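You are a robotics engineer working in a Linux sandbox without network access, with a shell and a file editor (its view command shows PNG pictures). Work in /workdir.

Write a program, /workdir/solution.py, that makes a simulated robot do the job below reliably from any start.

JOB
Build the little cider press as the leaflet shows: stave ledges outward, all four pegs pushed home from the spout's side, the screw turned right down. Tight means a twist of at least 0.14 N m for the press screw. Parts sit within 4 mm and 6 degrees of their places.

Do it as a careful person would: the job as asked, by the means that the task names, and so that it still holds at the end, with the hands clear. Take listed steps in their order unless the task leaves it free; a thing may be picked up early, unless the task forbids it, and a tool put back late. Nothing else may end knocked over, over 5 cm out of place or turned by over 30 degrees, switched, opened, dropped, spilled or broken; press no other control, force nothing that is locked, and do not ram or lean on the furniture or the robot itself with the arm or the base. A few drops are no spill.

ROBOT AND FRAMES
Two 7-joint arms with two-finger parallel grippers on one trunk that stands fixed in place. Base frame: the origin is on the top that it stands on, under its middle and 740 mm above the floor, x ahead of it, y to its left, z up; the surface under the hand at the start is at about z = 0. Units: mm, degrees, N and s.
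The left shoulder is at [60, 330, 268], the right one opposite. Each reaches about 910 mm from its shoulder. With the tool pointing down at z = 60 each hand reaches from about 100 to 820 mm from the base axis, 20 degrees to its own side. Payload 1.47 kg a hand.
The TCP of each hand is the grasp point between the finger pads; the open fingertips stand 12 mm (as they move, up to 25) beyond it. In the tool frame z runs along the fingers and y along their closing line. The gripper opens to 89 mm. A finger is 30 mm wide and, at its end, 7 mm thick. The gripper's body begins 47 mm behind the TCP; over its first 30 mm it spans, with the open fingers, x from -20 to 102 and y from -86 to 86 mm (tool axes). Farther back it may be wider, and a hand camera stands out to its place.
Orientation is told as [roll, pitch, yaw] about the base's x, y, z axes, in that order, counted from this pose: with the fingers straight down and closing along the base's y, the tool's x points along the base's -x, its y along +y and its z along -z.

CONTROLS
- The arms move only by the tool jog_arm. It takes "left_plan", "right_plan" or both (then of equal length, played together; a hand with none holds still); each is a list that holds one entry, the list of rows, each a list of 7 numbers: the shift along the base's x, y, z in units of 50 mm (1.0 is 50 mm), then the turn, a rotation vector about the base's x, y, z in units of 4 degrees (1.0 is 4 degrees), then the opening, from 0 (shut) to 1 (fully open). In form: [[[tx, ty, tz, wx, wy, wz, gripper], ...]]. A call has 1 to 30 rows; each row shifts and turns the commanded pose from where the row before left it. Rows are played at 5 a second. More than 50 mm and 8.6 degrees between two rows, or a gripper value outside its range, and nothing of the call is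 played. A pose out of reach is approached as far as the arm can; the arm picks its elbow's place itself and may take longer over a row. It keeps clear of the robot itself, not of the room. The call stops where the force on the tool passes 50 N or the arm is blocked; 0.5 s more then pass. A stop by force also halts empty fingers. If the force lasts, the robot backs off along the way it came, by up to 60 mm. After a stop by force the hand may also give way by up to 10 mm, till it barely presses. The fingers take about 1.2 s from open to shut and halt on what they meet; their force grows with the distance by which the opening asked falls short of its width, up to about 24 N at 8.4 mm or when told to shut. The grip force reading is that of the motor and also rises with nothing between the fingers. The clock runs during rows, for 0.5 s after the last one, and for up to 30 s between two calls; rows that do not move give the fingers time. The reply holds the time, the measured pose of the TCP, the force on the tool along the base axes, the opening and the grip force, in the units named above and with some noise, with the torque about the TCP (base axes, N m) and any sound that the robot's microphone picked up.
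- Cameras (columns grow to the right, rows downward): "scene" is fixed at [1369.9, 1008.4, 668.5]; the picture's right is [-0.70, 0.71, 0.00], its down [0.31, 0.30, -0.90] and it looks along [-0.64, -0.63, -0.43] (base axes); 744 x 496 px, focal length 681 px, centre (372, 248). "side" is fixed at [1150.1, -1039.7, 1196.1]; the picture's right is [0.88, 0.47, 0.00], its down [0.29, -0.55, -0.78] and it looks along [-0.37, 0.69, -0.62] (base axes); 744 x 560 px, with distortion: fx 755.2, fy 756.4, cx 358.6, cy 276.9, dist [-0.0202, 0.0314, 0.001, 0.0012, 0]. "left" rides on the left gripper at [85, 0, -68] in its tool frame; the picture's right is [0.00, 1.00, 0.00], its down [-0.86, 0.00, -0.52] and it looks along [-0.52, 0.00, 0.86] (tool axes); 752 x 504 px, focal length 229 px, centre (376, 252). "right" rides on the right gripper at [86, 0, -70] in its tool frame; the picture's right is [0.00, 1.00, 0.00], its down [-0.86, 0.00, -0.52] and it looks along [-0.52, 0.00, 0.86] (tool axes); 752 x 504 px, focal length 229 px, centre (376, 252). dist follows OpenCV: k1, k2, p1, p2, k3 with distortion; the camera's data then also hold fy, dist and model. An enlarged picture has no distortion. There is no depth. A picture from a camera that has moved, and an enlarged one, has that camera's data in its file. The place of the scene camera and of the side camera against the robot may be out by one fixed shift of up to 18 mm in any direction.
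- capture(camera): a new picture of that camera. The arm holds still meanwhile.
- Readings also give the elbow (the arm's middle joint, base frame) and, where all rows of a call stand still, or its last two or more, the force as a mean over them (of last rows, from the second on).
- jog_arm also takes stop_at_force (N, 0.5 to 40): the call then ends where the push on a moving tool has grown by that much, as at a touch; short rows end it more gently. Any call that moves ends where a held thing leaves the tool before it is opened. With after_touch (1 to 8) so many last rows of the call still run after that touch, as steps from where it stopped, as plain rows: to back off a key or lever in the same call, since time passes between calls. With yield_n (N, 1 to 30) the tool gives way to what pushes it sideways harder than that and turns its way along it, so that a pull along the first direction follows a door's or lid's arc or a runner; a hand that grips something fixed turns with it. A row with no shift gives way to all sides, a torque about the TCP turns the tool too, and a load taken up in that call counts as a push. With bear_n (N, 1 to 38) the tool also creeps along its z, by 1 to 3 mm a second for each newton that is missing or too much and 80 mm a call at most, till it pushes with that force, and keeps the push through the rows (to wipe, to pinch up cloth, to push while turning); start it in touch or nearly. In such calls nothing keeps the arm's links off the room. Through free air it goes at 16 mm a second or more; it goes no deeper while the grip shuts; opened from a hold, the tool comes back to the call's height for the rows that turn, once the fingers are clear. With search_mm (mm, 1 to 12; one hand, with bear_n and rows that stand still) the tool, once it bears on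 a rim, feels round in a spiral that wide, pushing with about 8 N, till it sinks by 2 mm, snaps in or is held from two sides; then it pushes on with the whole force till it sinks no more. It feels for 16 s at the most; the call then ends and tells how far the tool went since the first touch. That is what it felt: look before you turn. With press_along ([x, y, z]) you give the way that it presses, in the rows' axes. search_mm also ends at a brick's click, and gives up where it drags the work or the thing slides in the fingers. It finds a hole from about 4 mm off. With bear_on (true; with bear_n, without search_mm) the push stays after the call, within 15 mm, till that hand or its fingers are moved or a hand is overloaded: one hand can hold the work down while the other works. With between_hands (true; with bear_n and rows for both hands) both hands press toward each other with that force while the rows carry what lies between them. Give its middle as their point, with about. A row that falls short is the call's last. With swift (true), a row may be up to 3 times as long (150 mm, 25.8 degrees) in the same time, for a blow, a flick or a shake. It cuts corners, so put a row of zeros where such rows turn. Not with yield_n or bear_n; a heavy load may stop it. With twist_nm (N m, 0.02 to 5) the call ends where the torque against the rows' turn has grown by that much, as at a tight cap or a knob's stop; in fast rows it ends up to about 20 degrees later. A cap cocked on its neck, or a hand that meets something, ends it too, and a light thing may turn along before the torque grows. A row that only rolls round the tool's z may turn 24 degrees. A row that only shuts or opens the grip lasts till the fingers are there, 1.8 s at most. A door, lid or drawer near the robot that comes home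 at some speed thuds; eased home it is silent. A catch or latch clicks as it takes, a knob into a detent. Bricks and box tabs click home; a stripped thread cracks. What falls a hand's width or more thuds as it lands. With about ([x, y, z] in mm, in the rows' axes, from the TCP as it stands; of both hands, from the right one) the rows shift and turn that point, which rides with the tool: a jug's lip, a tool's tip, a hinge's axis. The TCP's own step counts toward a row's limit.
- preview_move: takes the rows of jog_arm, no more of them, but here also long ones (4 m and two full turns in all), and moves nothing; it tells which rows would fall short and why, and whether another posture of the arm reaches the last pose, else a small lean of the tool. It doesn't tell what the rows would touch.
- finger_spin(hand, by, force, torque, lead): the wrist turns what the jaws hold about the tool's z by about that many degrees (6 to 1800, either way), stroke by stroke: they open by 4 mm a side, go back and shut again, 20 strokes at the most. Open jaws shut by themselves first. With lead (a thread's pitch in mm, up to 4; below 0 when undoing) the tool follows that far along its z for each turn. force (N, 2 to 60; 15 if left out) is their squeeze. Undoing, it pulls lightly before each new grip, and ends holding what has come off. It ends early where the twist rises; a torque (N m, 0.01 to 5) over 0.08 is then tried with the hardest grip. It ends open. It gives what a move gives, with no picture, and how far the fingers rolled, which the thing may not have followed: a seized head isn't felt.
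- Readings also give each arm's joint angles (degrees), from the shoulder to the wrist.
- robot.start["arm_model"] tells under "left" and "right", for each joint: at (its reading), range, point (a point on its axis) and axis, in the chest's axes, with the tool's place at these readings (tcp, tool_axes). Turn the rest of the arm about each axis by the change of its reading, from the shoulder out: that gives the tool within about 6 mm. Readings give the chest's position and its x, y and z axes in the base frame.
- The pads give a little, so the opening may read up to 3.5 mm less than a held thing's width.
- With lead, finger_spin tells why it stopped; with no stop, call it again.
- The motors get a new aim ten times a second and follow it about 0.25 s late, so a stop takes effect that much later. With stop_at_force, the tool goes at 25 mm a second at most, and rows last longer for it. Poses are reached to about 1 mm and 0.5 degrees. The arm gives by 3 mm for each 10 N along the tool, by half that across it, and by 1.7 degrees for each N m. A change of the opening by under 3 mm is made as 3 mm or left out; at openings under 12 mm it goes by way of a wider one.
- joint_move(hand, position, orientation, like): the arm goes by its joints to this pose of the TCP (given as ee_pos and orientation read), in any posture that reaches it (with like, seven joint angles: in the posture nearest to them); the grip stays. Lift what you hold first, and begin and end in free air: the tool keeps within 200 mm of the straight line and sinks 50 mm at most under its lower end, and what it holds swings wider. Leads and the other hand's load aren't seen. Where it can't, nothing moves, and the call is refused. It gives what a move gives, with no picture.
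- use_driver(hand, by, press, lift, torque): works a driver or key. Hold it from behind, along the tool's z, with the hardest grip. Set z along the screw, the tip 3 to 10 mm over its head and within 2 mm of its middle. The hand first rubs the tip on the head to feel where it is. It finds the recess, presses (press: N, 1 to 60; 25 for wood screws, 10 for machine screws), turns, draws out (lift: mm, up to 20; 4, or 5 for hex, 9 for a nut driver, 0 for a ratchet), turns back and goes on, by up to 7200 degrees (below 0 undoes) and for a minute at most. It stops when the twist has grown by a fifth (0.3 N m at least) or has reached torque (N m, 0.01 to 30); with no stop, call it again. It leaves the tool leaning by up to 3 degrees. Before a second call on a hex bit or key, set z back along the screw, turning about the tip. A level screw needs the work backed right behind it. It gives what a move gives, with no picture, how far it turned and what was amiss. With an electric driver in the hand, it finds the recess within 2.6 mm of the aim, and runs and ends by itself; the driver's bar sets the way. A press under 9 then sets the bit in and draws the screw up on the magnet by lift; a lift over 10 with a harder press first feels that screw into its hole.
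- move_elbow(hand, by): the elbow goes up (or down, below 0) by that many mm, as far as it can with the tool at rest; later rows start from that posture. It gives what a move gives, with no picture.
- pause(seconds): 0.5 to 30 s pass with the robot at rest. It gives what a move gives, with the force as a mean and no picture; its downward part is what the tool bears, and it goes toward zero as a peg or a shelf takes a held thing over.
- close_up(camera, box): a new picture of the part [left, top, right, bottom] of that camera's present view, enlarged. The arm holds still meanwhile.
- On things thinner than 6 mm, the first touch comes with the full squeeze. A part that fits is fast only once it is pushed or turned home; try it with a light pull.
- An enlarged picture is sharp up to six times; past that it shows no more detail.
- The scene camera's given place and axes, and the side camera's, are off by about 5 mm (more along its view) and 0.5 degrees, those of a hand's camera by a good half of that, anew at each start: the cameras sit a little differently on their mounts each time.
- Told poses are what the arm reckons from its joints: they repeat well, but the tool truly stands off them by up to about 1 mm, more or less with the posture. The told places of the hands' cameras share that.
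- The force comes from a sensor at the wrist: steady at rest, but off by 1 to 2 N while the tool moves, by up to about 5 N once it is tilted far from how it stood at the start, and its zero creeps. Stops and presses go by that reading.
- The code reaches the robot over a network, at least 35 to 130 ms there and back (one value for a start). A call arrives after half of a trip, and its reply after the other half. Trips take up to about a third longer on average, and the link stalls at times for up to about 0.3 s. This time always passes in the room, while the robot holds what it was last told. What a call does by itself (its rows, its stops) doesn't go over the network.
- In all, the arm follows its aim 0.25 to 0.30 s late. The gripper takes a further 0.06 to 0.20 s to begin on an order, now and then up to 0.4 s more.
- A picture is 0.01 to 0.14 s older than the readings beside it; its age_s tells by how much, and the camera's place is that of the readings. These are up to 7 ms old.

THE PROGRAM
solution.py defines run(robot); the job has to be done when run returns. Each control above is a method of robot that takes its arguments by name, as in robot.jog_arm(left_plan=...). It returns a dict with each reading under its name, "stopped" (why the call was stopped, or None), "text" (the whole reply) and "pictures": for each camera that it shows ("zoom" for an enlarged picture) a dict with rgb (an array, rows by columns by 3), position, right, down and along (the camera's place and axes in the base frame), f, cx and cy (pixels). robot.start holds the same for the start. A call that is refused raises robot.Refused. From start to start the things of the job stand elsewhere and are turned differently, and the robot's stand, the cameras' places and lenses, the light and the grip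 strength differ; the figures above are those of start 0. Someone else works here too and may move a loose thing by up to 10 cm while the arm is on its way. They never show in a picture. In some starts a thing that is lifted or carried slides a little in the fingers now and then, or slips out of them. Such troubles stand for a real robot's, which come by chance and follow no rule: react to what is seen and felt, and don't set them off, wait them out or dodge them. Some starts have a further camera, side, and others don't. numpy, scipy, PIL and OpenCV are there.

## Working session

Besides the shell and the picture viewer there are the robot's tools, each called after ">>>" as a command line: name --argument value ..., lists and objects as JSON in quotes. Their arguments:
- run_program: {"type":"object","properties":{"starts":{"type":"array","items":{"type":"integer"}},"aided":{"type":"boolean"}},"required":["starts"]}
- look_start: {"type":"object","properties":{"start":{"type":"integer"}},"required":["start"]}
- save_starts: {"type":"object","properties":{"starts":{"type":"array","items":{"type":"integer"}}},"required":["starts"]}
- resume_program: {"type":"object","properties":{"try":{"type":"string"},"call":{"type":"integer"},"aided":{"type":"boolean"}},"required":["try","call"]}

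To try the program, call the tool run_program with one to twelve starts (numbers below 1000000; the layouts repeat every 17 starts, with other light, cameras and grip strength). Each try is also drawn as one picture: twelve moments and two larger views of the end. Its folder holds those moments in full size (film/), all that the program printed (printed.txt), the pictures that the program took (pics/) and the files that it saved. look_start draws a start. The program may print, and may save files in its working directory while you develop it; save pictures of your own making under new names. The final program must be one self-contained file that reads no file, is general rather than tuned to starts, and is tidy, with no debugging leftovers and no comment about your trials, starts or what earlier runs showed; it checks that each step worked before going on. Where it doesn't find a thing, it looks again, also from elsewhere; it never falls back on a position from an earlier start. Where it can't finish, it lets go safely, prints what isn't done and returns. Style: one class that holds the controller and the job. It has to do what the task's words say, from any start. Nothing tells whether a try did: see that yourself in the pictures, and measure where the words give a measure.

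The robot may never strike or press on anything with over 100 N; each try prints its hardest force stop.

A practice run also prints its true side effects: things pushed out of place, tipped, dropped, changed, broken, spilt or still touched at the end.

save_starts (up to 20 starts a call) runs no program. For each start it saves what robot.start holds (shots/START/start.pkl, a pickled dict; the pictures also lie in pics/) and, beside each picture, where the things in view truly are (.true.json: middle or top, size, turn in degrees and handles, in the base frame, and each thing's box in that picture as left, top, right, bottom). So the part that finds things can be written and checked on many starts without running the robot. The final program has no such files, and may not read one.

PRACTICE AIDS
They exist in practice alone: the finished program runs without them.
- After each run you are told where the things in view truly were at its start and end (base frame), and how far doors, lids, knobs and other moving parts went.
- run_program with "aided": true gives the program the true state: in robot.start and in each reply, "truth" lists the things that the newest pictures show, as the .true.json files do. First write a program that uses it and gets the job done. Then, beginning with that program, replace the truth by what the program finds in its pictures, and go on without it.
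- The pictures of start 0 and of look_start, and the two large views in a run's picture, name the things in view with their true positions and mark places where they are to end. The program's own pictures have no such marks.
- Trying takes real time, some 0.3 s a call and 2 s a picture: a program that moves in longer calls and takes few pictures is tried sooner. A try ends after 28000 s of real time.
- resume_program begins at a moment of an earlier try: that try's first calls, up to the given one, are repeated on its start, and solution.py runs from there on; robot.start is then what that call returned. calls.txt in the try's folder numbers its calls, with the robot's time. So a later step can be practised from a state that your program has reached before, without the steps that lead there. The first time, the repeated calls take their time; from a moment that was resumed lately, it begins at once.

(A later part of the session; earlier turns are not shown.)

```bash
cd /workdir && sed -n 1,480p src/e_job.py
```

```text
# ----------------------------------------------------------------------------- the job

def square(part):
    """Spins a peg or a tipped plate, which looks the same either way, so that its x points down."""
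    if part.name in ("peg", "plate") and part.pose[2, 2] < 0.99:
        part.pose = part.pose @ turn(heading(-part.pose[2, :2]) * Z)


def upright_on_table(pose):
    return shift(pose[:3, 3] * [1, 1, 0]) @ turn(heading(pose[:3, 0]) * Z)


def close(pose, other, distance, angle):
    return (np.linalg.norm(pose[:3, 3] - other[:3, 3]) < distance
            and np.linalg.norm(turn_between(pose, other)) < angle)


def make_seat(name, pose, entry, clear, host="bed", way=-Z, short=0, beyond=4, leeway=6, feel=(0 * X,)):
    """Where a part belongs, in the frame of its host, and how it gets there.

    The part travels along way. It is clear of everything at the distance clear and enters at
    the distance entry; it is let go short of its place by short, or by up to leeway more. feel
    lists sideways offsets, in the part's axes, to try where it does not enter.
    """
    return SimpleNamespace(name=name, pose=pose, entry=entry, clear=clear, host=host, way=way, short=short,
                           beyond=beyond, leeway=leeway, feel=feel)


def peg_seats(host, height):
    return [make_seat("peg", shift([x, -24, height]) @ turn(-90 * X) @ turn(90 * Z), 54, 70, host, Y, 18, 0, 12,
                      [0 * X, *(1.5 * level(a) for a in (0, 180, 90, 270))]) for x in (-118, 118)]


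def round_about(radii):
    return [0 * X, *(r * level(a) for r in radii for a in (0, 180, 90, 270, 45, 225, 135, 315))]


STEPS = {
    "staves": [make_seat("stave", turn(36 * k * Z) @ shift([52, 0, 54]), 14, 106,
                         feel=[y * Y for y in (0, 0.6, -0.6, 1.2, -1.2, 1.8, -1.8)]) for k in range(10)],
    "hoop": [make_seat("hoop", shift(134 * Z), 16, 140, feel=round_about([2]))],
    "pressing plate": [make_seat("plate", shift(68 * Z), 82, 105, feel=round_about([2]))],
    "uprights": [make_seat("upright", shift([x, 0, 22]), 28, 70, feel=round_about([1.1, 2.4]))
                 for x in (-118, 118)],
    "lower pegs": peg_seats("bed", 35),
    "crossbeam": [make_seat("beam", shift(196 * Z), 28, 50, feel=round_about([2]))],
    "upper pegs": peg_seats("beam", 15),
    "screw": [make_seat("screw", shift(80 * Z), 64, 85, "beam", short=15.5, feel=round_about([2]))],
}
COUNTS = {"plate": 1, "beam": 1, "upright": 2, "stave": 10, "hoop": 1, "screw": 1, "peg": 4}
FINISHED = ("hoop", "peg", "screw")
WEIGHTS = {"plate": 1.8, "beam": 4, "upright": 1.8, "stave": 0.4, "hoop": 2, "screw": 2.6, "peg": 0.3}
PARKS = {"left": pointing_down([330, 520, 380], 200), "right": pointing_down([360, -430, 360], 150)}
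LOOKOUTS = [("left", [480, 220, 450]), ("left", [560, 480, 450]), ("left", [320, 500, 450]),
            ("right", [460, -130, 450]), ("right", [660, -130, 430]), ("right", [290, -50, 550])]
SEARCH_SPOTS = [(520, 220), (620, 480), (380, 500), (520, -130), (700, 130), (330, 230), (700, -120), (450, -330),
                (540, 720), (280, 740), (330, -60)]
# The lookouts do not cover the space beyond this wall of points, so the arms keep out of it.
FENCE = np.mgrid[60:820:12, 805:806, 12:250:12].reshape(3, -1).T
HOST_SLACK = np.array([2, 2, 0.7, 0.03, 0.03, 1.5])
SCENE_SLACK = np.array([2, 2, 0.3, 0.01, 0.01, 0.01])
SPARE_GAP = 8
DROOP = 0.55  # degrees for each mm that a held part's middle is off the pads
TIGHT_TWIST = 0.28
PATIENCE = 14


class PressBuilder:
    """Drives the two arms and builds the press."""

    def __init__(self, robot):
        self.robot, self.reading = robot, robot.start
        self.arms = {hand: make_arm(robot.start, hand) for hand in PARKS}
        for arm, other in itertools.permutations(self.arms.values()):
            arm.body = body_around(arm, other, PARKS[other.hand])
        self.scene = make_view(robot.start["pictures"]["scene"], "scene")
        self.parts, self.doubts, self.unsearched = [], [], []
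        self.surveyed, self.setbacks, self.most_home = False, 0, 0
        self.clutter, self.table = np.zeros((0, 3)), np.zeros((0, 3))
        self.rng = np.random.default_rng(0)

    # ---------------------------------------------------------------------- moving

    def tool(self, arm):
        return pose_of(self.reading, arm.hand)

    def held(self, arm):
        return [part for part in self.parts if part.hand == arm.hand]

    def play(self, arm, rows, end, **options):
        """Plays rows that lead to the pose end; tells whether the tool got there unhindered."""
        for first in range(0, len(rows), 30):
            self.reading = self.robot.jog_arm(**{arm.hand + "_plan": [rows[first:first + 30]]}, **options)
            if self.reading["stopped"]:
                break
        return self.arrived(arm, end)

    def arrived(self, arm, end):
        tool = self.tool(arm)
        there = (not self.reading["stopped"] and np.linalg.norm(tool[:3, 3] - end[:3, 3]) < 5
                 and np.linalg.norm(turn_between(tool, end)) < 3)
        arm.aim, arm.parked = end if there else tool, False
        if arm.gap == 0 and self.held(arm) and self.reading[arm.hand + "_finger_gap"] < 3:
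            raise RuntimeError(f"the {self.held(arm)[0].name} slipped out of the {arm.hand} hand")
        return there

    def jog(self, arm, *legs, **options):
        """Goes straight through legs, each (pose, mm a row), and settles there."""
        rows, at = [], arm.aim
        for pose, step in legs:
            rows, at = rows + rows_through(at, [pose], arm.gap, step), pose
        return self.play(arm, rows + rows_through(at, [at, at], arm.gap, 1), at, **options)

    def move(self, arm, pose, step=45, **options):
        if not self.jog(arm, (pose, step), **options):
            raise RuntimeError(f"the {arm.hand} arm was held up on its way")

    def set_gap(self, arm, gap):
        arm.gap = min(gap, FULL_GAP)
        self.play(arm, rows_through(arm.aim, [arm.aim] * 3, arm.gap, 1), arm.aim)

    def obstacles(self, *skipped):
        """The known parts and the fence as points, and those with all else that was seen as a tree."""
        points = np.concatenate([FENCE] + [
            carry(part.pose, part.shape.cloud[::2]) for part in self.parts
            if not part.hand and not any(part is other for other in skipped)])
        return points, cKDTree(np.r_[points, self.clutter], balanced_tree=False)

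    def room(self, arm, tool, tree):
        """The distance to everything else from the gripper and what it holds, even if that should droop."""
        gap = self.reading[arm.hand + "_finger_gap"]
        room = min(gripper_clearance(tool, gap, tree.data, 2), lowest_point(tool, gap))
        for part in self.held(arm):
            lever = np.cross(tool[2, :3], middle(part) - PADS)[1]
            points = np.concatenate([carry(tool @ turn(droop * Y, PADS) @ part.pose, part.shape.cloud[::12])
                                     for droop in (0, DROOP * lever)])
            room = min(room, points[:, 2].min(), tree.query(points, distance_upper_bound=40)[0].min(),
                       arm.body.query(points)[0].min() - BODY_RADIUS)
        return room

    def within_reach(self, arm, pose, height):
        """The pose lifted to at least that height, and drawn in if the arm needs it."""
        inwards = -level(heading(pose[:3, 3] - arm.points[0]))
        for back in range(0, 121, 20):
            lifted = shift(max(height - pose[2, 3], 0) * Z + back * inwards) @ pose
            if postures(arm, [lifted]):
                return lifted
        return pose

    def routes(self, arm, poses):
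        """Yields ever higher ways to the first pose, in a posture that also reaches the others.

        A way is (the least room on it, the pose to rise to, the pose to sink from, the joint angles between).
        """
        tree, now = self.obstacles()[1], np.array(self.reading[arm.hand + "_joint angles"])
        for height in (0, *range(120, 481, 30)):
            up, over = (self.within_reach(arm, pose, height) for pose in (arm.aim, poses[0]))
            first, last = solve_joints(arm, up, now), postures(arm, [over, *poses])
            if last is None:
                continue
            angles = np.linspace(now if first is None else first, last[0], 25)
            room = min(min(self.room(arm, joints_at(arm, a)[0], tree), link_clearance(arm, a, tree) + 10)
                       for a in angles)
            for end, top in ((arm.aim, up), (poses[0], over)):
                rooms = [self.room(arm, between(end, top, share), tree) for share in np.linspace(0, 1, 8)]
                if min(rooms) < min(rooms[0] - 2, 8):
                    room = min(room, *rooms)
            yield room, up, over, angles

    def swing(self, arm, poses, insist=False):
        """Goes over the obstacles to the first of the poses; tells whether there was a way.

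        With insist, a way that is refused as a joint move is followed row by row.
        """
        routes = []
        for route in self.routes(arm, poses):
            routes.append(route)
            if route[0] > 18:
                break
        room, up, over, angles = max(routes, key=lambda route: route[0], default=(0, None, None, None))
        if room < 4:
            return False
        if np.linalg.norm(up - arm.aim) > 1:
            self.move(arm, up)
        try:
            self.reading = self.robot.joint_move(
                hand=arm.hand, position=over[:3, 3].tolist(), like=angles[-1].tolist(),
                orientation=Rotation.from_matrix((over @ DOWN)[:3, :3]).as_euler("xyz", degrees=True).tolist())
        except self.robot.Refused:
            if not insist:
                return False
            self.jog(arm, *((joints_at(arm, a)[0], 30) for a in angles[2:-2:2]), (over, 30))
        return self.arrived(arm, over) and self.jog(arm, (poses[0], 20))

    def travel(self, arm, *poses):
        """Parks the other arm and goes to the first of the poses, if need be by way of a high pose."""
        for other in self.arms.values():
            if other is not arm and not other.parked and poses[0] is not PARKS[arm.hand]:
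                self.travel(other, PARKS[other.hand])
                other.parked = True
        if self.swing(arm, poses):
            return
        outwards = heading(poses[0][:3, 3] + arm.aim[:3, 3] - 2 * arm.points[0])
        high = pointing_down(arm.points[0] + 400 * level(outwards) + 210 * Z, outwards + 180)
        if not (self.swing(arm, [high], insist=True) and self.swing(arm, poses)):
            arm.shunned.append(poses[-1])
            raise RuntimeError(f"there is no free way for the {arm.hand} arm")

    # --------------------------------------------------------------------- looking

    def zoom(self, camera, frame, mount):
        """An enlarged picture of that part of a camera's view."""
        reply = self.robot.close_up(camera=camera, box=[int(v) for v in frame])
        return make_view(reply["pictures"]["zoom"], camera, mount=mount)

    def picture(self, arm, frame):
        view = self.zoom(arm.hand, frame, arm.mount)
        view.tools = {arm.hand: view.told @ inverse(arm.camera)}
        return view

    def look(self, arm, points, border=10):
        """The hand camera's picture of the points."""
        camera = SimpleNamespace(pose=self.tool(arm) @ arm.camera @ arm.mount, lens=arm.lens)
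        return self.picture(arm, framing(camera, arm.size, points, border))

    def look_from_afar(self, points, border):
        """The scene camera's picture of the points."""
        frame = framing(self.scene, np.array(self.scene.image.shape[1::-1]), points, border)
        view = self.zoom("scene", frame, inverse(self.scene.told) @ self.scene.pose)
        view.tools = {hand: self.tool(arm) for hand, arm in self.arms.items()}
        return view

    def views_from_afar(self, points, guides, others):
        """The scene camera's picture of the points, lined up on the guides; none if they do not show."""
        if not guides:
            return []
        view = self.look_from_afar(np.r_[points, [middle(guide) for guide in guides]], 30)
        fit([view], [(guides, np.zeros(6))], (3, 2, 1.5, 1, 0.7, 0.5), others, [([view], SCENE_SLACK)])
        return [view] if min(support(guide, [view], others) for guide in guides) > 0.3 else []

    def blockers(self, arm):
        """All that can hide something from the arm's camera: the parts and its own gripper."""
        gripper = gripper_part(arm.hand, self.reading[arm.hand + "_finger_gap"])
        return [gripper] + [part for part in self.parts if part.hand in (None, arm.hand)]

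    def scan(self, arm, position):
        """Five pictures from above, taken in a cross, and the points that they show."""
        centre = pointing_down([0, 0, 0], 180, 12)
        centre = shift(position - carry(centre, arm.camera[:3, 3])) @ centre
        poses = [shift(30 * way) @ centre for way in (0 * X, X, Y, -X, -Y)]
        self.travel(arm, *poses)
        views = []
        for pose in poses:
            if views:
                self.move(arm, pose)
            views.append(self.picture(arm, (176, 16, 576, 284)))
        return make_scan(views)

    def take_in(self, scans):
        """Notes the bare table and the things other than parts that the scans show."""
        for scan in scans:
            self.clutter, self.table = (points[~in_frame(scan.view, *project(scan.view, points), 60)]
                                        for points in (self.clutter, self.table))
        for scan in scans:
            other = scan.sure & unexplained(scan, [part for part in self.parts if not part.hand], 6)
            points = scan.points[other & scan.edge & (scan.points[..., 2] > 6) & (scan.points[..., 2] < 272)]
            crowded = cKDTree(points).query_ball_point(points, 6, return_length=True) > 6
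            self.clutter = np.r_[self.clutter, points[crowded]]
            self.table = np.r_[self.table, scan.points[other & (abs(scan.points[..., 2]) < 3)][::5]]

    def calibrate(self, arm, scanned, bed):
        """Looks at the bed and the fingers with the hand turned, and finds how the camera sits on its mount."""
        towards_arm = level(heading(arm.points[0] - bed.pose[:3, 3]))
        distance = np.linalg.norm((arm.points[0] - bed.pose[:3, 3])[:2])
        spot, near, own = bed.pose[:3, 3] + max(distance - 570, 0) * towards_arm + 270 * Z, [], []
        self.set_gap(arm, 20)
        for yaw in heading(towards_arm) + np.array([-110, -55, 0, 55, 110]):
            self.travel(arm, pointing_down(spot, yaw))
            fingers = fingers_part(arm.hand, self.reading[arm.hand + "_finger_gap"])
            near.append(self.look(arm, carry(bed.pose, bed.shape.points), 20))
            own.append(self.look(arm, carry(self.tool(arm), fingers.shape.points), 15))
        mount_on_fingers(arm, fingers, own)
        if scanned:
            bed.pose = upright_on_table(scanned[0].told @ arm.mount @ inverse(scanned[0].pose) @ bed.pose)
        if mount_on_bed(arm, bed, scanned + near) < 0.6:
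            arm.mount = np.eye(4)
            raise RuntimeError(f"the {arm.hand} camera could not be calibrated")
        centre_on_fingers(arm, fingers, own)
        remount(scanned, arm.mount)

    def calibrate_scene(self, bed):
        """Finds where the scene camera truly stands, from its picture of the bed."""
        view, trials = self.look_from_afar(carry(bed.pose, bed.shape.points), 40), []
        for across, down in itertools.product(range(-35, 36, 7), repeat=2):
            view.pose = view.told @ shift([across, down, 0])
            fit([view], [([bed], np.zeros(6))], (4, 3, 2, 1.5, 1, 0.7, 0.5, 0.4),
                cameras=[([view], [10, 10, 12, 0.4, 0.4, 0.5])])
            trials.append((evidence(bed, [view]), view.pose))
        self.scene.pose = max(trials, key=lambda trial: trial[0])[1]

    def survey(self):
        """Finds the bed, calibrates both hand cameras on it and finds the loose parts."""
        for arm in self.arms.values():
            self.move(arm, shift(max(350 - arm.aim[2, 3], 0) * Z) @ arm.aim)
        for hand, position in LOOKOUTS:
            arm = self.arms[hand]
            first = self.scan(arm, position)
            lift = shift(level_scan(first) * Z)
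            for view in first.views:
                view.pose = lift @ view.pose
            self.parts = find([first], "bed", 1, [], self.rng)
            if self.parts:
                break
        else:
            raise RuntimeError("the press bed was not found")
        bed = self.parts[0]
        bed.pose = upright_on_table(bed.pose)
        self.take_in([first])
        arm.mount = inverse(first.view.told) @ first.view.pose
        self.calibrate(arm, first.views, bed)
        scans, calibrated = [make_scan(first.views)], [hand]
        for hand, spot in LOOKOUTS:
            if hand not in calibrated:
                self.calibrate(self.arms[hand], [], bed)
                calibrated.append(hand)
            if spot is not position:
                scans.append(self.scan(self.arms[hand], spot))
        self.calibrate_scene(bed)
        for name, count in COUNTS.items():
            self.parts += find(scans, name, count, self.parts, self.rng)
        self.take_in(scans)
        self.surveyed = True

    # -------------------------------------------------------------------- planning

    def host_of(self, seat):
        return next((part for part in self.parts if part.name == seat.host), None)

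    def seated(self, seat, back=0.0, twin=np.eye(4)):
        """The pose of a part that is that far short of its seat."""
        frame = self.host_of(seat).pose if seat.host else np.eye(4)
        return frame @ shift(-back * seat.way) @ seat.pose @ twin

    def shortfall(self, part, seat):
        """How far short of the seat the part is; infinite where it is not in line with it."""
        home = self.seated(seat)
        way, offset = home[:3, 3] - self.seated(seat, 1)[:3, 3], carry(home, part.shape.middle) - middle(part)
        if part.name in ("peg", "plate", "screw"):
            askew = angle_between(part.pose[:3, 2], home[:3, 2])
        else:
            askew = min(np.linalg.norm(turn_between(part.pose, home @ twin)) for twin in KINDS[part.name].twins)
        return offset @ way if askew < 5.5 and np.linalg.norm(np.cross(offset, way)) < 3.5 else np.inf

    def enrol(self, part, seat):
        """Notes whether the part is in the seat; some are home only once they have been finished."""
        short = self.shortfall(part, seat)
        inside = -3.5 < short < (seat.entry - 20 if seat.short else 3.5)
        part.seat, part.home = seat if inside else None, inside and (part.home or part.name not in FINISHED)
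        if inside:
            spin = heading((inverse(self.seated(seat)) @ part.pose)[:3, 0]) if part.name == "screw" else 0
            part.pose = self.seated(seat, short if seat.short else 0, turn(spin * Z))
        return inside

    def effort(self, arm, poses, gaps, points, tree):
        """What it costs to bring the gripper to the poses in turn; infinite where it cannot."""
        cost, failures = 0.0, sum(any(close(pose, bad, 50, 20) for pose in poses) for bad in arm.shunned)
        for tool, gap in zip(poses, gaps):
            room = min(gripper_clearance(tool, gap, points), lowest_point(tool, gap))
            if room < 0.3 or gripper_clearance(tool, gap, self.clutter, 25) < -1:
                return np.inf
            cost = max(cost, 0.3 * (4 - room), 0.8 * (3 - gripper_clearance(tool, gap, self.clutter, 3)))
        angles = postures(arm, poses)
        if angles is None or failures > 1 or min(link_clearance(arm, a, tree) for a in angles) < 5:
            return np.inf
        margin, folding = np.min([angles - arm.limits[0], arm.limits[1] - angles]), np.max(angles, axis=0)[3]
        roofed = any(gripper_clearance(shift(z * Z) @ poses[0], gaps[0], points, 2) < 4 for z in (40, 80, 120, 160))
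        return (cost + 0.1 * max(20 - margin, 0) + 3 * (margin < 3) + 0.3 * max(folding - 135, 0)
                + 6 * failures + 8 * roofed)

    def pick_effort(self, arm, part, grip, points, tree):
        tool = part.pose @ grip.pose
        if lowest_point(tool, grip.width) < cloud(part)[:, 2].min() + 1:
            return np.inf
        poses = [tool @ shift(-back * Z) for back in (80, 50, 20, 0)] + [shift(45 * Z) @ tool]
        return self.effort(arm, poses, [grip.width + SPARE_GAP] * 4 + [grip.width], points, tree)

    def place_effort(self, arm, seat, twin, grip, points, tree):
        tools = [self.seated(seat, back, twin) @ grip.pose for back in (seat.clear, seat.entry, seat.short)]
        cost = self.effort(arm, tools + [tools[-1], tools[-1] @ shift(-50 * Z)],
                           [grip.width] * 3 + [grip.width + 8] * 2, points, tree)
        if np.isfinite(cost):
            eye, entry = carry(tools[1], arm.camera[:3, 3]), self.seated(seat, seat.entry - 3)[:3, 3]
            cost += 0.3 * (tree.query(np.linspace(entry, eye, 12)[2:])[0].min() < 4)
        return cost

    def plans(self, part, seats):
        """Yields ways to bring the part to one of the seats, best first; early seats are preferred."""
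        points, tree = self.obstacles(part)
        order, queue = itertools.count(), []

        def offer(cost, **choice):
            if np.isfinite(cost):
                heapq.heappush(queue, (cost, next(order), choice))

        for arm in self.arms.values():
            if part.hand == arm.hand:
                width = self.reading[arm.hand + "_finger_gap"]
                offer(0, arm=arm, grip=SimpleNamespace(pose=inverse(part.pose), width=width))
            elif not part.hand:
                for grip in GRIPS[part.name]:
                    missed = sum(close(grip.pose, miss, 5, 8) for miss in part.misses)
                    offer(grip.cost + 3 * arm.parked + 4 * missed, arm=arm, grip=grip)
        while queue:
            cost, _, choice = heapq.heappop(queue)
            if "checked" in choice:
                yield SimpleNamespace(cost=cost, **choice)
            elif "seat" in choice:
                offer(cost + self.place_effort(points=points, tree=tree, **choice), checked=True, **choice)
            else:
                cost += 0 if part.hand else self.pick_effort(part=part, points=points, tree=tree, **choice)
                for rank, seat in enumerate(seats):
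                    for twin in KINDS[part.name].twins if seat.host else [np.eye(4)]:
                        offer(cost + 0.5 * rank ** 0.7, seat=seat, twin=twin, **choice)

    def spare_seats(self, part):
        """Places on the bare table where the part can be put down, the handiest first."""
        taken = cKDTree(self.obstacles(part)[1].data[:, :2])
        bare = cKDTree(self.table[:, :2])
        here = self.arms[part.hand].aim[:3, 3] if part.hand else middle(part)
        spots = np.mgrid[220:700:30, -500:800:30].reshape(2, -1).T
        for arm in self.arms.values():
            spots = spots[np.linalg.norm(spots - arm.points[0, :2], axis=1) > 200 + part.shape.radius]
        margins = np.array([level(a)[:2] * 35 for a in range(0, 360, 45)])
        seats = []
        for rest in KINDS[part.name].aside:
            found = []
            for yaw in range(0, 360, 45):
                pose = turn(yaw * Z) @ rest @ shift(-part.shape.middle)
                corners = carry(pose, part.shape.cloud)
                outline = corners[::len(corners) // 40, :2]
                room = taken.query(spots[:, None] + outline, distance_upper_bound=70)[0].min(1).clip(0, 70)
                rim = (outline[::4, None] + margins).reshape(-1, 2)
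                on_table = (bare.query(spots[:, None] + rim, distance_upper_bound=25)[0] < 25).all(1)
                cost = np.linalg.norm(spots - here[:2], axis=1) / 4 - 2 * room
                usable = np.nonzero(on_table & (room > 20))[0]
                for arm in self.arms.values():
                    near = usable[np.linalg.norm(spots[usable] - arm.points[0, :2], axis=1) < 640]
                    for k in near[np.argsort(cost[near])][:9:4]:
                        found.append((cost[k], shift([*spots[k], -corners[:, 2].min()]) @ pose))
            seats += [make_seat(part.name, pose, 0, 40, None, short=1.5, beyond=5.5)
                      for _, pose in sorted(found, key=lambda f: f[0])]
        return seats

    def plan_aside(self, part, seats):
        """A way to put the part down, if possible such that it can go on to one of the seats."""
        others, fallback, tried = [other for other in self.parts if other is not part], None, []
        for choice in self.plans(part, self.spare_seats(part)):
            if any(choice.seat is seat for seat in tried):
                continue
            tried.append(choice.seat)
            fallback = fallback or choice
            everything, self.parts = self.parts, others
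            onward = next(self.plans(make_part(part.name, choice.seat.pose), seats), None)
            self.parts = everything
            if onward or not seats:
                return choice
            if len(tried) == 25:
                break
        return fallback

    # -------------------------------------------------------------------- handling

    def lose(self, part):
        """Forgets a part that is not where it was, and notes where to begin looking for it."""
        place = self.arms[part.hand].aim[:3, 3] if part.hand else middle(part)
        spots = sorted((np.array([*spot, 0.0]) for spot in SEARCH_SPOTS), key=lambda s: np.linalg.norm(s - place))
        self.unsearched = [place, *(self.unsearched or spots)]
        self.parts = [other for other in self.parts if other is not part]
```

```bash
cd /workdir && sed -n 481,941p src/e_job.py
```

```text
    def note_miss(self, part, grip):
        """Remembers a grip that failed; after several, the part is sought anew."""
        part.misses.append(grip.pose)
        if len(part.misses) > 3:
            self.lose(part)

    def note_touch(self, arm):
        """Remembers as an obstacle what the open fingertips came down on."""
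        ends = np.mgrid[-15:16:1.5, arm.gap / 2:arm.gap / 2 + 7:1.4, :1].reshape(3, -1).T + fingertip(arm.gap) * Z
        points = carry(self.tool(arm), np.r_[ends, ends * [1, -1, 1]])
        points[:, 2] = points[:, 2].min() + 1
        self.clutter = np.r_[self.clutter, points]

    def inspect(self, arm, part, grip):
        """Measures a loose part from two places, and ends facing it with the fingers open."""
        tree, views = self.obstacles()[1], []
        front = part.pose @ grip.pose @ shift(-50 * Z)
        for offset in ([-60, 45, -25], [-60, -45, -25], [-75, 0, -25], [0, 60, 0], [0, -60, 0], [0, 0, -30]):
            aside = front @ shift(offset)
            room = min(self.room(arm, aside, tree), self.room(arm, between(aside, front, 0.5), tree) + 8)
            if room > 15 and postures(arm, [aside, aside, front, part.pose @ grip.pose]):
                break
        arm.gap = min(grip.width + SPARE_GAP, FULL_GAP)
        self.travel(arm, aside, front, part.pose @ grip.pose)
        views.append(self.look(arm, cloud(part)))
        self.move(arm, front, 20)
        views.append(self.look(arm, cloud(part)))
        if measure(part, views, self.blockers(arm), self.rng) < 0.53:
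            self.doubts.append(middle(part))
            self.lose(part)
            raise RuntimeError(f"the {part.name} is not where it was")

    def take(self, part, planner):
        """Looks at the part, plans again where that shows it otherwise, and lifts it."""
        for _ in range(3):
            square(part)
            choice, expected = planner(), part.pose
            if not choice:
                self.doubts.append(middle(part))
                self.lose(part)
                raise RuntimeError(f"the {part.name} cannot be gripped")
            self.inspect(choice.arm, part, choice.grip)
            square(part)
            if close(expected @ choice.grip.pose, part.pose @ choice.grip.pose, 6, 8):
                break
        else:
            raise RuntimeError(f"the {part.name} could not be measured")
        arm, tool = choice.arm, part.pose @ choice.grip.pose
        self.move(arm, tool @ shift(-45 * Z))
        self.jog(arm, (tool, 5), stop_at_force=5)
        error = carry(inverse(self.tool(arm)), tool[:3, 3])
        landed = not self.reading["stopped"] or error[2] < choice.grip.spare + 0.5
        if landed:
            self.set_gap(arm, 0)
        else:
            self.note_touch(arm)
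        if not -4 < self.reading[arm.hand + "_finger_gap"] - choice.grip.width < 1.5 or not landed:
            self.withdraw(arm, choice.grip.width + SPARE_GAP)
            self.note_miss(part, choice.grip)
            raise RuntimeError(f"the fingers did not close on the {part.name}")
        part.source = make_seat(part.name, part.pose, 0, 45, None)
        part.pose = part.gripped = shift(error * [1, 0, 1]) @ inverse(choice.grip.pose)
        part.hand = arm.hand
        if not self.lift(arm, part):
            self.jog(arm, (tool, 3), stop_at_force=4)
            self.let_go(arm, part)
            self.note_miss(part, choice.grip)
            raise RuntimeError(f"the {part.name} is caught")
        return choice

    def lift(self, arm, part):
        """Lifts the gripped part in stages; tells whether it weighs no more than it should."""
        start, idle, weight = arm.aim, self.reading[arm.hand + "_ft_force"][2], WEIGHTS[part.name]
        return all(self.jog(arm, (shift(height * Z) @ start, step), stop_at_force=weight + 6)
                   and idle - self.reading[arm.hand + "_ft_force"][2] < weight + 2.5
                   for height, step in ((8, 2), (45, 5)))

    def withdraw(self, arm, gap):
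        self.set_gap(arm, gap)
        self.jog(arm, (arm.aim @ shift(-10 * Z), 5), (arm.aim @ shift(-50 * Z), 20))

    def let_go(self, arm, part):
        part.pose, part.hand = self.tool(arm) @ part.pose, None
        self.withdraw(arm, self.reading[arm.hand + "_finger_gap"] + 9)

    def measure_guides(self, arm, guides, views):
        """Measures the parts that the held part goes into; the rest of the press follows them."""
        if not guides:
            return
        trials = [changed(guide) for guide in guides]
        others = [other for other in self.blockers(arm) if not any(other is guide for guide in guides)]
        fit(views, [(trials, HOST_SLACK)], (3, 2, 1.5, 1, 0.7, 0.5, 0.4, 0.3), others)
        if min(support(trial, views, others + trials) for trial in trials) < 0.4:
            self.survey_again(self.parts[0].pose[:3, 3])
            raise RuntimeError(f"the {guides[0].name} is not where it was")
        self.move_press(trials[0].pose @ inverse(guides[0].pose))

    def measure_held(self, arm, part, guides):
        """Looks at the held part, with the hand camera and from afar, and measures how it sits in the fingers."""
        others = [other for other in self.blockers(arm) if other is not part]
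        points = carry(self.tool(arm) @ part.pose, part.shape.cloud)
        views = [self.look(arm, points, 25), *self.views_from_afar(points, guides, [part, *others])]
        measure_slide(part, views, others, [part.source.pose @ inverse(part.gripped), self.tool(arm)])

    def press(self):
        """The bed and the parts that are built onto it."""
        return [part for part in self.parts if part.seat or part.name == "bed"]

    def move_press(self, motion):
        for part in self.press():
            part.pose = motion @ part.pose

    def guides_of(self, seat):
        """The parts that lead a part into that seat."""
        return [part for part in self.parts if part.name == ("upright" if seat.name == "beam" else seat.host)]

    def peek(self, arm, guides, tool, last):
        """A shift from the pose, often none, that lets the hand camera see enough of the guides."""
        tree, others, choices = self.obstacles()[1], self.blockers(arm), []
        across = self.parts[0].pose[:3, 1]
        across = heading(across * np.sign(across @ (arm.points[0] - tool[:3, 3])))
        ways = [110 * level(across + a) + z * Z for z in (10, 70) for a in (0, 180, 45, -45, 135, -135, 90, -90)]
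        needed = min(self.room(arm, tool, tree) - 2, 10)
        for way in [0 * Z, *ways]:
            pose = shift(way) @ tool
            angles = postures(arm, [pose, tool, last])
            if (angles and link_clearance(arm, angles[0], tree) > 30 * way.any()
                    and min(self.room(arm, shift(k / 5 * way) @ tool, tree) for k in range(6)) > needed):
                view = SimpleNamespace(pose=pose @ arm.camera, lens=arm.lens, image=np.zeros(arm.size[::-1]),
                                       tools={arm.hand: pose})
                choices.append((min([200] + [len(edges_in(view, guide, others)[0]) for guide in guides]), way))
                if choices[-1][0] == 200:
                    break
        return shift(max(choices, key=lambda choice: choice[0], default=(0, 0 * Z))[1])

    def insert(self, arm, part, seat, twin):
        """Brings the held part into its seat, looking at both before each try."""
        guides, place = self.guides_of(seat), lambda back: self.seated(seat, back, twin)
        holding = lambda back: place(back) @ inverse(part.pose)
        way, peek = place(0)[:3, 3] - place(1)[:3, 3], self.peek(arm, guides, holding(seat.clear), holding(seat.short))
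        lead = carry(place(0), part.shape.cloud) @ way
        tip = part.shape.cloud[lead > lead.max() - 2].mean(0)
        self.travel(arm, peek @ holding(seat.clear), holding(seat.clear), holding(seat.short))
        for offset in seat.feel:
            views = [self.look(arm, carry(guide.pose, guide.shape.points)) for guide in guides]
            self.measure_guides(arm, guides, views)
            self.measure_held(arm, part, guides)
            if not close(arm.aim, holding(seat.clear), 3, 3):
                self.move(arm, holding(seat.clear), 10)
            near = self.jog(arm, (holding(seat.entry + 6), 5), stop_at_force=4)
            if near:
                views.append(self.look(arm, carry(self.tool(arm) @ part.pose, part.shape.cloud), 25))
                self.measure_guides(arm, guides, views)
                if self.enter(arm, part, seat, twin @ shift(offset), tip):
                    return
            if not self.jog(arm, (shift(-10 * way) @ arm.aim, 3), (shift(-8 * way) @ holding(seat.clear), 8),
                            stop_at_force=9):
                return
            if not near and offset is not seat.feel[0]:
                break
            self.move(arm, peek @ holding(seat.clear), 20)
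        arm.shunned.append(holding(seat.short))
        self.survey_again(place(0)[:3, 3])
        raise RuntimeError(f"the {part.name} did not go into its place")

    def enter(self, arm, part, seat, twin, tip):
        """Lines the held part up just before its seat and pushes it in gently; tells whether it went in."""
        place = lambda back: self.seated(seat, back, twin)
        way, poised = place(0)[:3, 3] - place(1)[:3, 3], place(seat.entry + 3.5)
        steered = lambda: shift(carry(poised, tip) - carry(self.tool(arm) @ part.pose, tip)) @ arm.aim
        self.jog(arm, (steered(), 2), stop_at_force=4)
        aim = between(arm.aim, steered(), 0.7)
        legs = [(seat.entry + 2, 2), (seat.entry - 4, 1), (seat.short + 3, 4), (seat.short - seat.beyond, 1)]
        self.jog(arm, *((shift((seat.entry + 3.5 - back) * way) @ aim, step)
                        for back, step in legs[2 * (seat.entry == 0):]), stop_at_force=4)
        return (carry(place(seat.short), tip) - carry(self.tool(arm) @ part.pose, tip)) @ way < seat.leeway

    def push_home(self, peg):
        """Pushes a peg fully in with the edge of the shut fingers."""
        points, tree = self.obstacles(peg)
        home, choices = self.seated(peg.seat), []
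        way, end = home[:3, 2], carry(home, -20 * Z)
        for arm, tilt, roll in itertools.product(self.arms.values(), (25, 35, 45, 15), (0, 90, -90, 180)):
            tool = pointing_down(0 * Z, heading(way), -tilt) @ turn(roll * Z)
            edge = np.round(unit(way @ tool[:3, :2])) * [15, 7.2]
            tool = shift(end - carry(tool, [*edge, fingertip(0) - 1.5])) @ tool
            poses = [shift(z * Z - back * way) @ tool for back, z in ((42, 40), (42, 0), (0, 0))]
            cost = self.effort(arm, poses, [45, 0, 0], points, tree) + 0.05 * tilt + 3 * arm.parked + (roll != 0)
            choices.append((cost, arm, poses))
        cost, arm, (above, before, last) = min(choices, key=lambda choice: choice[0])
        if not np.isfinite(cost):
            raise RuntimeError("the peg's head cannot be reached")
        self.travel(arm, above, before, last)
        self.set_gap(arm, 0)
        self.move(arm, before, 5, stop_at_force=4)
        self.jog(arm, (shift(-5 * way) @ last, 3), (shift(4 * way) @ last, 1), stop_at_force=4)
        peg.pose = shift(max((last[:3, 3] - self.tool(arm)[:3, 3]) @ way - 2, 0) * -way) @ home
        self.jog(arm, (shift(-10 * way) @ arm.aim, 10), (above, 30))
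        self.set_gap(arm, 45)
        return arm

    def grip_screw(self, arm, screw):
        """Takes the flats of the hub from above, with the wrist wound back; returns the idle torque."""
        hub = lambda spin, lift=0: screw.pose @ pointing_down((fingertip(24) - 20 + lift) * Z, spin)
        spin = max((-15, 165), key=lambda spin: roll_left(arm, hub(spin)))
        arm.gap = 40
        self.travel(arm, hub(spin, 40), hub(spin))
        if not self.sits(arm, screw, screw.seat):
            raise RuntimeError("the screw is not in the nut")
        self.move(arm, hub(spin, 35))
        self.move(arm, hub(spin), 5, stop_at_force=5)
        idle = self.reading[arm.hand + "_ft_torque"][2]
        self.set_gap(arm, 0)
        if not 19 < self.reading[arm.hand + "_finger_gap"] < 25.5:
            self.withdraw(arm, 40)
            raise RuntimeError("the fingers did not close on the screw")
        return idle

    def turn_down(self, screw):
        """Turns the screw down by half turns until it bears, then by small steps until it is tight."""
        arm = min(self.arms.values(), key=lambda arm: np.linalg.norm(arm.points[0] - middle(screw)) + 100 * arm.parked)
        bears = False
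        for _ in range(24):
            idle, start, twist = self.grip_screw(arm, screw), self.tool(arm), 0
            for _ in range(20 * bears):
                self.jog(arm, (arm.aim @ turn(2 * Z), 1))
                twist = self.reading[arm.hand + "_ft_torque"][2] - idle
                if twist > TIGHT_TWIST:
                    break
            if not bears:
                row = rows_through(start, [start @ turn(min(roll_left(arm, start), 180) / 30 * Z)], 0, 1)
                self.play(arm, 30 * row, start, bear_n=3, twist_nm=0.12)
            bears = bool(self.reading["stopped"]) or twist > 0.12
            screw.pose = self.tool(arm) @ inverse(start) @ screw.pose
            self.withdraw(arm, 40)
            if twist > TIGHT_TWIST:
                return arm
        raise RuntimeError("the screw does not get tight")

    def sits(self, arm, part, seat):
        """Looks at a part that was let go, and tells whether it is in that seat."""
        others = self.blockers(arm)
        views = [self.look(arm, cloud(part), 20)]
        if part.name != "screw":
            views += self.views_from_afar(cloud(part), self.guides_of(seat), others)
        slack = np.array([1, 1, 3, 1.5, 1.5, 0 if part.name in ("peg", "plate") else 2])
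        poses = [part.pose @ turn(lag * Z) for lag in ((0, -8, 8, 16) if part.name == "screw" else (0,))]
        poses += [shift(carry(self.seated(seat, back), part.shape.middle) - middle(part)) @ part.pose
                  for back in np.linspace(seat.short, seat.entry, 4)]
        best_of(part, poses, slack, views, others, (2.5, 2, 1.5, 1, 0.7, 0.5, 0.4))
        if support(part, views[:1], others) < 0.3:
            self.lose(part)
            return False
        return not seat.host or self.enrol(part, seat)

    def put(self, choice, part):
        """Brings the held part to the chosen seat, lets go and checks that it sits there."""
        self.insert(choice.arm, part, choice.seat, choice.twin)
        self.let_go(choice.arm, part)
        if not self.sits(choice.arm, part, choice.seat):
            raise RuntimeError(f"the {part.name} does not sit in its place")

    def finish(self, part):
        """Drives a peg or the screw home and checks that it is; with the hoop, checks the whole basket."""
        if part.name == "hoop":
            self.survey_again(self.parts[0].pose[:3, 3])
            part.home = bool(part.seat) and not self.free_seats("stave")
            part.seat = part.seat if part.home else None
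        else:
            arm = self.push_home(part) if part.name == "peg" else self.turn_down(part)
            part.home = self.sits(arm, part, part.seat) and self.shortfall(part, part.seat) < 3
        if not part.home:
            raise RuntimeError(f"the {part.name} is not home")

    def set_aside(self, part, seats):
        """Puts the part on the bare table; one that finds no room there goes back to where it came from."""
        self.setbacks += 1
        planner = lambda: self.plan_aside(part, seats)
        choice = planner() if part.hand else self.take(part, planner)
        if not choice:
            part.misses.append(inverse(part.gripped))
            choice = SimpleNamespace(arm=self.arms[part.hand], seat=part.source, twin=np.eye(4))
        self.put(choice, part)

    # -------------------------------------------------------------------- building

    def empty(self, seats):
        return [seat for seat in seats if not any(part.seat is seat for part in self.parts)]

    def next_seats(self):
        """The empty seats of the first unfinished step."""
        return next(filter(None, map(self.empty, STEPS.values())), [])

    def free_seats(self, name):
        """The empty seats of the first unfinished step for that kind of part."""
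        for seats in STEPS.values():
            free = self.empty(seats)
            if free and seats[0].name == name:
                return free if self.host_of(free[0]).seat or free[0].host == "bed" else []
        return []

    def add_part(self, seats):
        """Adds one part to the press, or does what has to come before that."""
        name, bed = seats[0].name, self.parts[0]
        loose = [part for part in self.parts if part is not bed and not part.seat]
        start = self.arms["left"].points[0] if name == "stave" else bed.pose[:3, 3]
        doubted = lambda part: sum(np.linalg.norm(middle(part) - place) < 25 for place in self.doubts)
        part = max((part for part in loose if part.name == name), key=lambda part: (
            covers(part, bed), -len(part.misses) - doubted(part), part.source is not None,
            np.linalg.norm(middle(part) - start)))
        for below in (bed, part):
            for other in loose:
                if other is not part and covers(other, below):
                    return self.set_aside(other, self.free_seats(other.name))
        first = heading(self.arms["right"].points[0] - bed.pose[:3, 3]) - 90
        seats = sorted(seats, key=lambda seat: (heading(self.seated(seat)[:3, 3] - bed.pose[:3, 3]) - first) % 360)
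        square(part)
        planner = lambda: next(self.plans(part, seats), None)
        if (choice := planner()) and choice.grip.cost < LAST_RESORT:
            self.put(self.take(part, planner), part)
        else:
            self.set_aside(part, seats)

    def missing_parts(self):
        return {name: lack for name, count in COUNTS.items()
                if (lack := count - sum(part.name == name for part in self.parts))}

    def survey_again(self, spot):
        """Scans the table around a spot, brings the known parts up to date and finds lost ones."""
        arm = min(self.arms.values(), key=lambda arm: np.linalg.norm(spot - arm.points[0]) + 120 * arm.parked
                  - 1000 * bool(self.held(arm)))
        way = (spot - arm.points[0]) * [1, 1, 0]
        position = arm.points[0] * [1, 1, 0] + unit(way) * np.clip(np.linalg.norm(way) - 70, 330, 580)
        scan = self.scan(arm, position + max(400, self.obstacles()[0][:, 2].max() + 190) * Z)
        scan.new = np.isinf(cKDTree(self.clutter).query(scan.points, distance_upper_bound=8)[0])
        scan.ceiling = max(cloud(part)[:, 2].max() + 10 for part in self.press())
        self.check_press(scan, self.blockers(arm))
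        hooped = any(part.name == "hoop" and part.home for part in self.parts)
        for part in [part for part in self.parts[1:] if not part.hand and not (hooped and part.name == "stave")]:
            self.check_in(scan, part, self.blockers(arm))
        for name in self.missing_parts():
            self.find_seated(scan, name, self.blockers(arm))
        for name, count in self.missing_parts().items():
            known = [part for part in self.parts if not part.hand]
            self.parts += find([scan], name, count, known, self.rng, self.doubts)
        self.take_in([scan])

    def check_press(self, scan, others):
        """Measures anew where the press stands, if the scan takes it in."""
        bed = self.parts[0]
        if unhidden(scan.view, cloud(bed), []).mean() < 0.9:
            return
        fit(scan.views, [(self.press(), 2 * HOST_SLACK)], (4, 3, 2, 1.5, 1, 0.7, 0.5), others)
        found = find([scan], "bed", 1, [], self.rng) if support(bed, scan.views, others) < 0.4 else []
        self.move_press(upright_on_table((found or [bed])[0].pose) @ inverse(bed.pose))

    def check_in(self, scan, part, others):
        """Measures a known part anew if the scan should show it, and forgets it if it is gone."""
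        others, trial = [other for other in others if other is not part], changed(part)
        in_basket = part.seat and part.name == "stave"
        facing = visible_edges(part.shape, carry(inverse(part.pose), scan.view.pose[:3, 3]))
        if len(edges_in(scan.view, part, others)[0]) < (0.35 if in_basket else 0.6) * len(facing):
            return
        seen = part.seat and best_of(trial, [part.pose], slack_of(part, 0.2), scan.views, others, (1.5, 1, 0.7))
        if in_basket:
            if seen + 0.2 * likeness(scan, tone_mask(scan, "light"), part.shape, trial.pose[None], 400)[0] < 0.53:
                self.lose(part)
        elif not part.seat or seen < 0.35:
            if best_of(part, [part.pose], slack_of(part, 0.7), scan.views, others, (3, 2, 1.5, 1, 0.7, 0.5)) < 0.3:
                self.lose(part)
            elif part.seat:
                self.enrol(part, part.seat)

    def find_seated(self, scan, name, others):
        """Takes note of lost parts that the scan shows in, or just before, seats thought to be empty."""
        for seat in self.free_seats(name):
            part = make_part(name, self.seated(seat))
            poses = [self.seated(seat, back, turn(spin * Z)) for back in {0, seat.short, seat.entry}
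                     for spin in (range(0, 180, 12) if name == "screw" else [0])]
            seen = best_of(part, poses, slack_of(part, 0.5), scan.views, others, (3, 2, 1.5, 1, 0.7, 0.5))
            solid = likeness(scan, scan.sure | True, part.shape, part.pose[None], 400)[0] > 0.7
            if seen > 0.5 and solid and name in self.missing_parts():
                self.enrol(part, seat)
                self.parts.append(part)

    def search(self, name):
        """Looks for a lost part, first where it was last known and then all over the table."""
        self.unsearched = self.unsearched or [np.array([*spot, 0.0]) for spot in SEARCH_SPOTS]
        while name in self.missing_parts():
            if not self.unsearched:
                self.setbacks += PATIENCE // 3
                raise RuntimeError(f"a {name} was not found")
            self.survey_again(self.unsearched.pop(0))

    def attempt(self, action, *arguments):
        """Does the action; after a setback, reports it and sorts out what the hands still hold."""
        try:
            action(*arguments)
        except (RuntimeError, self.robot.Refused) as problem:
            print(f"Setback: {problem}.")
            self.setbacks += 1
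            for arm in self.arms.values():
                arm.shunned = arm.shunned if self.setbacks % 6 else []
                if self.held(arm) and self.reading[arm.hand + "_finger_gap"] < 3:
                    self.lose(self.held(arm)[0])
                    self.set_gap(arm, 30)

    def undone(self):
        """The steps of the leaflet that are not finished."""
        return [step for step, seats in STEPS.items()
                if not all(any(part.seat is seat and part.home for part in self.parts) for seat in seats)]

    def work(self):
        """Does the next thing that is to be done."""
        held = next((part for part in self.parts if part.hand), None)
        entered = next((part for part in self.parts if part.seat and not part.home), None)
        seats = self.next_seats()
        if held:
            choice = next(self.plans(held, [seat for seat in seats if seat.name == held.name]), None)
            if choice:
                self.put(choice, held)
            else:
                self.set_aside(held, self.free_seats(held.name))
        elif entered:
            self.finish(entered)
        elif seats[0].name in self.missing_parts():
            self.search(seats[0].name)
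        else:
            self.add_part(seats)

    def lower_held(self, arm, part):
        """Lowers the held part until it touches something, and lets go."""
        self.jog(arm, (shift(-arm.aim[2, 3] * Z) @ arm.aim, 10), stop_at_force=4)
        self.let_go(arm, part)

    def clear_hands(self):
        """Puts down what is still held and takes both arms away from the press."""
        for arm in self.arms.values():
            for part in self.held(arm):
                self.attempt(self.set_aside, part, [])
            for part in self.held(arm):
                self.attempt(self.lower_held, arm, part)
        for arm in self.arms.values():
            if not arm.parked:
                self.attempt(self.travel, arm, PARKS[arm.hand])

    def build(self):
        """Works until the press is built, or until setbacks follow each other without progress."""
        while self.undone() and self.setbacks < PATIENCE:
            self.attempt(self.work if self.surveyed else self.survey)
            home = sum(part.home for part in self.parts)
            if home > self.most_home:
                self.most_home, self.setbacks = home, 0
                self.unsearched = self.unsearched if self.missing_parts() else []
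        self.clear_hands()
        print(f"Not done: {', '.join(self.undone())}." if self.undone() else "The press is built.")


def run(robot):
    PressBuilder(robot).build()
```

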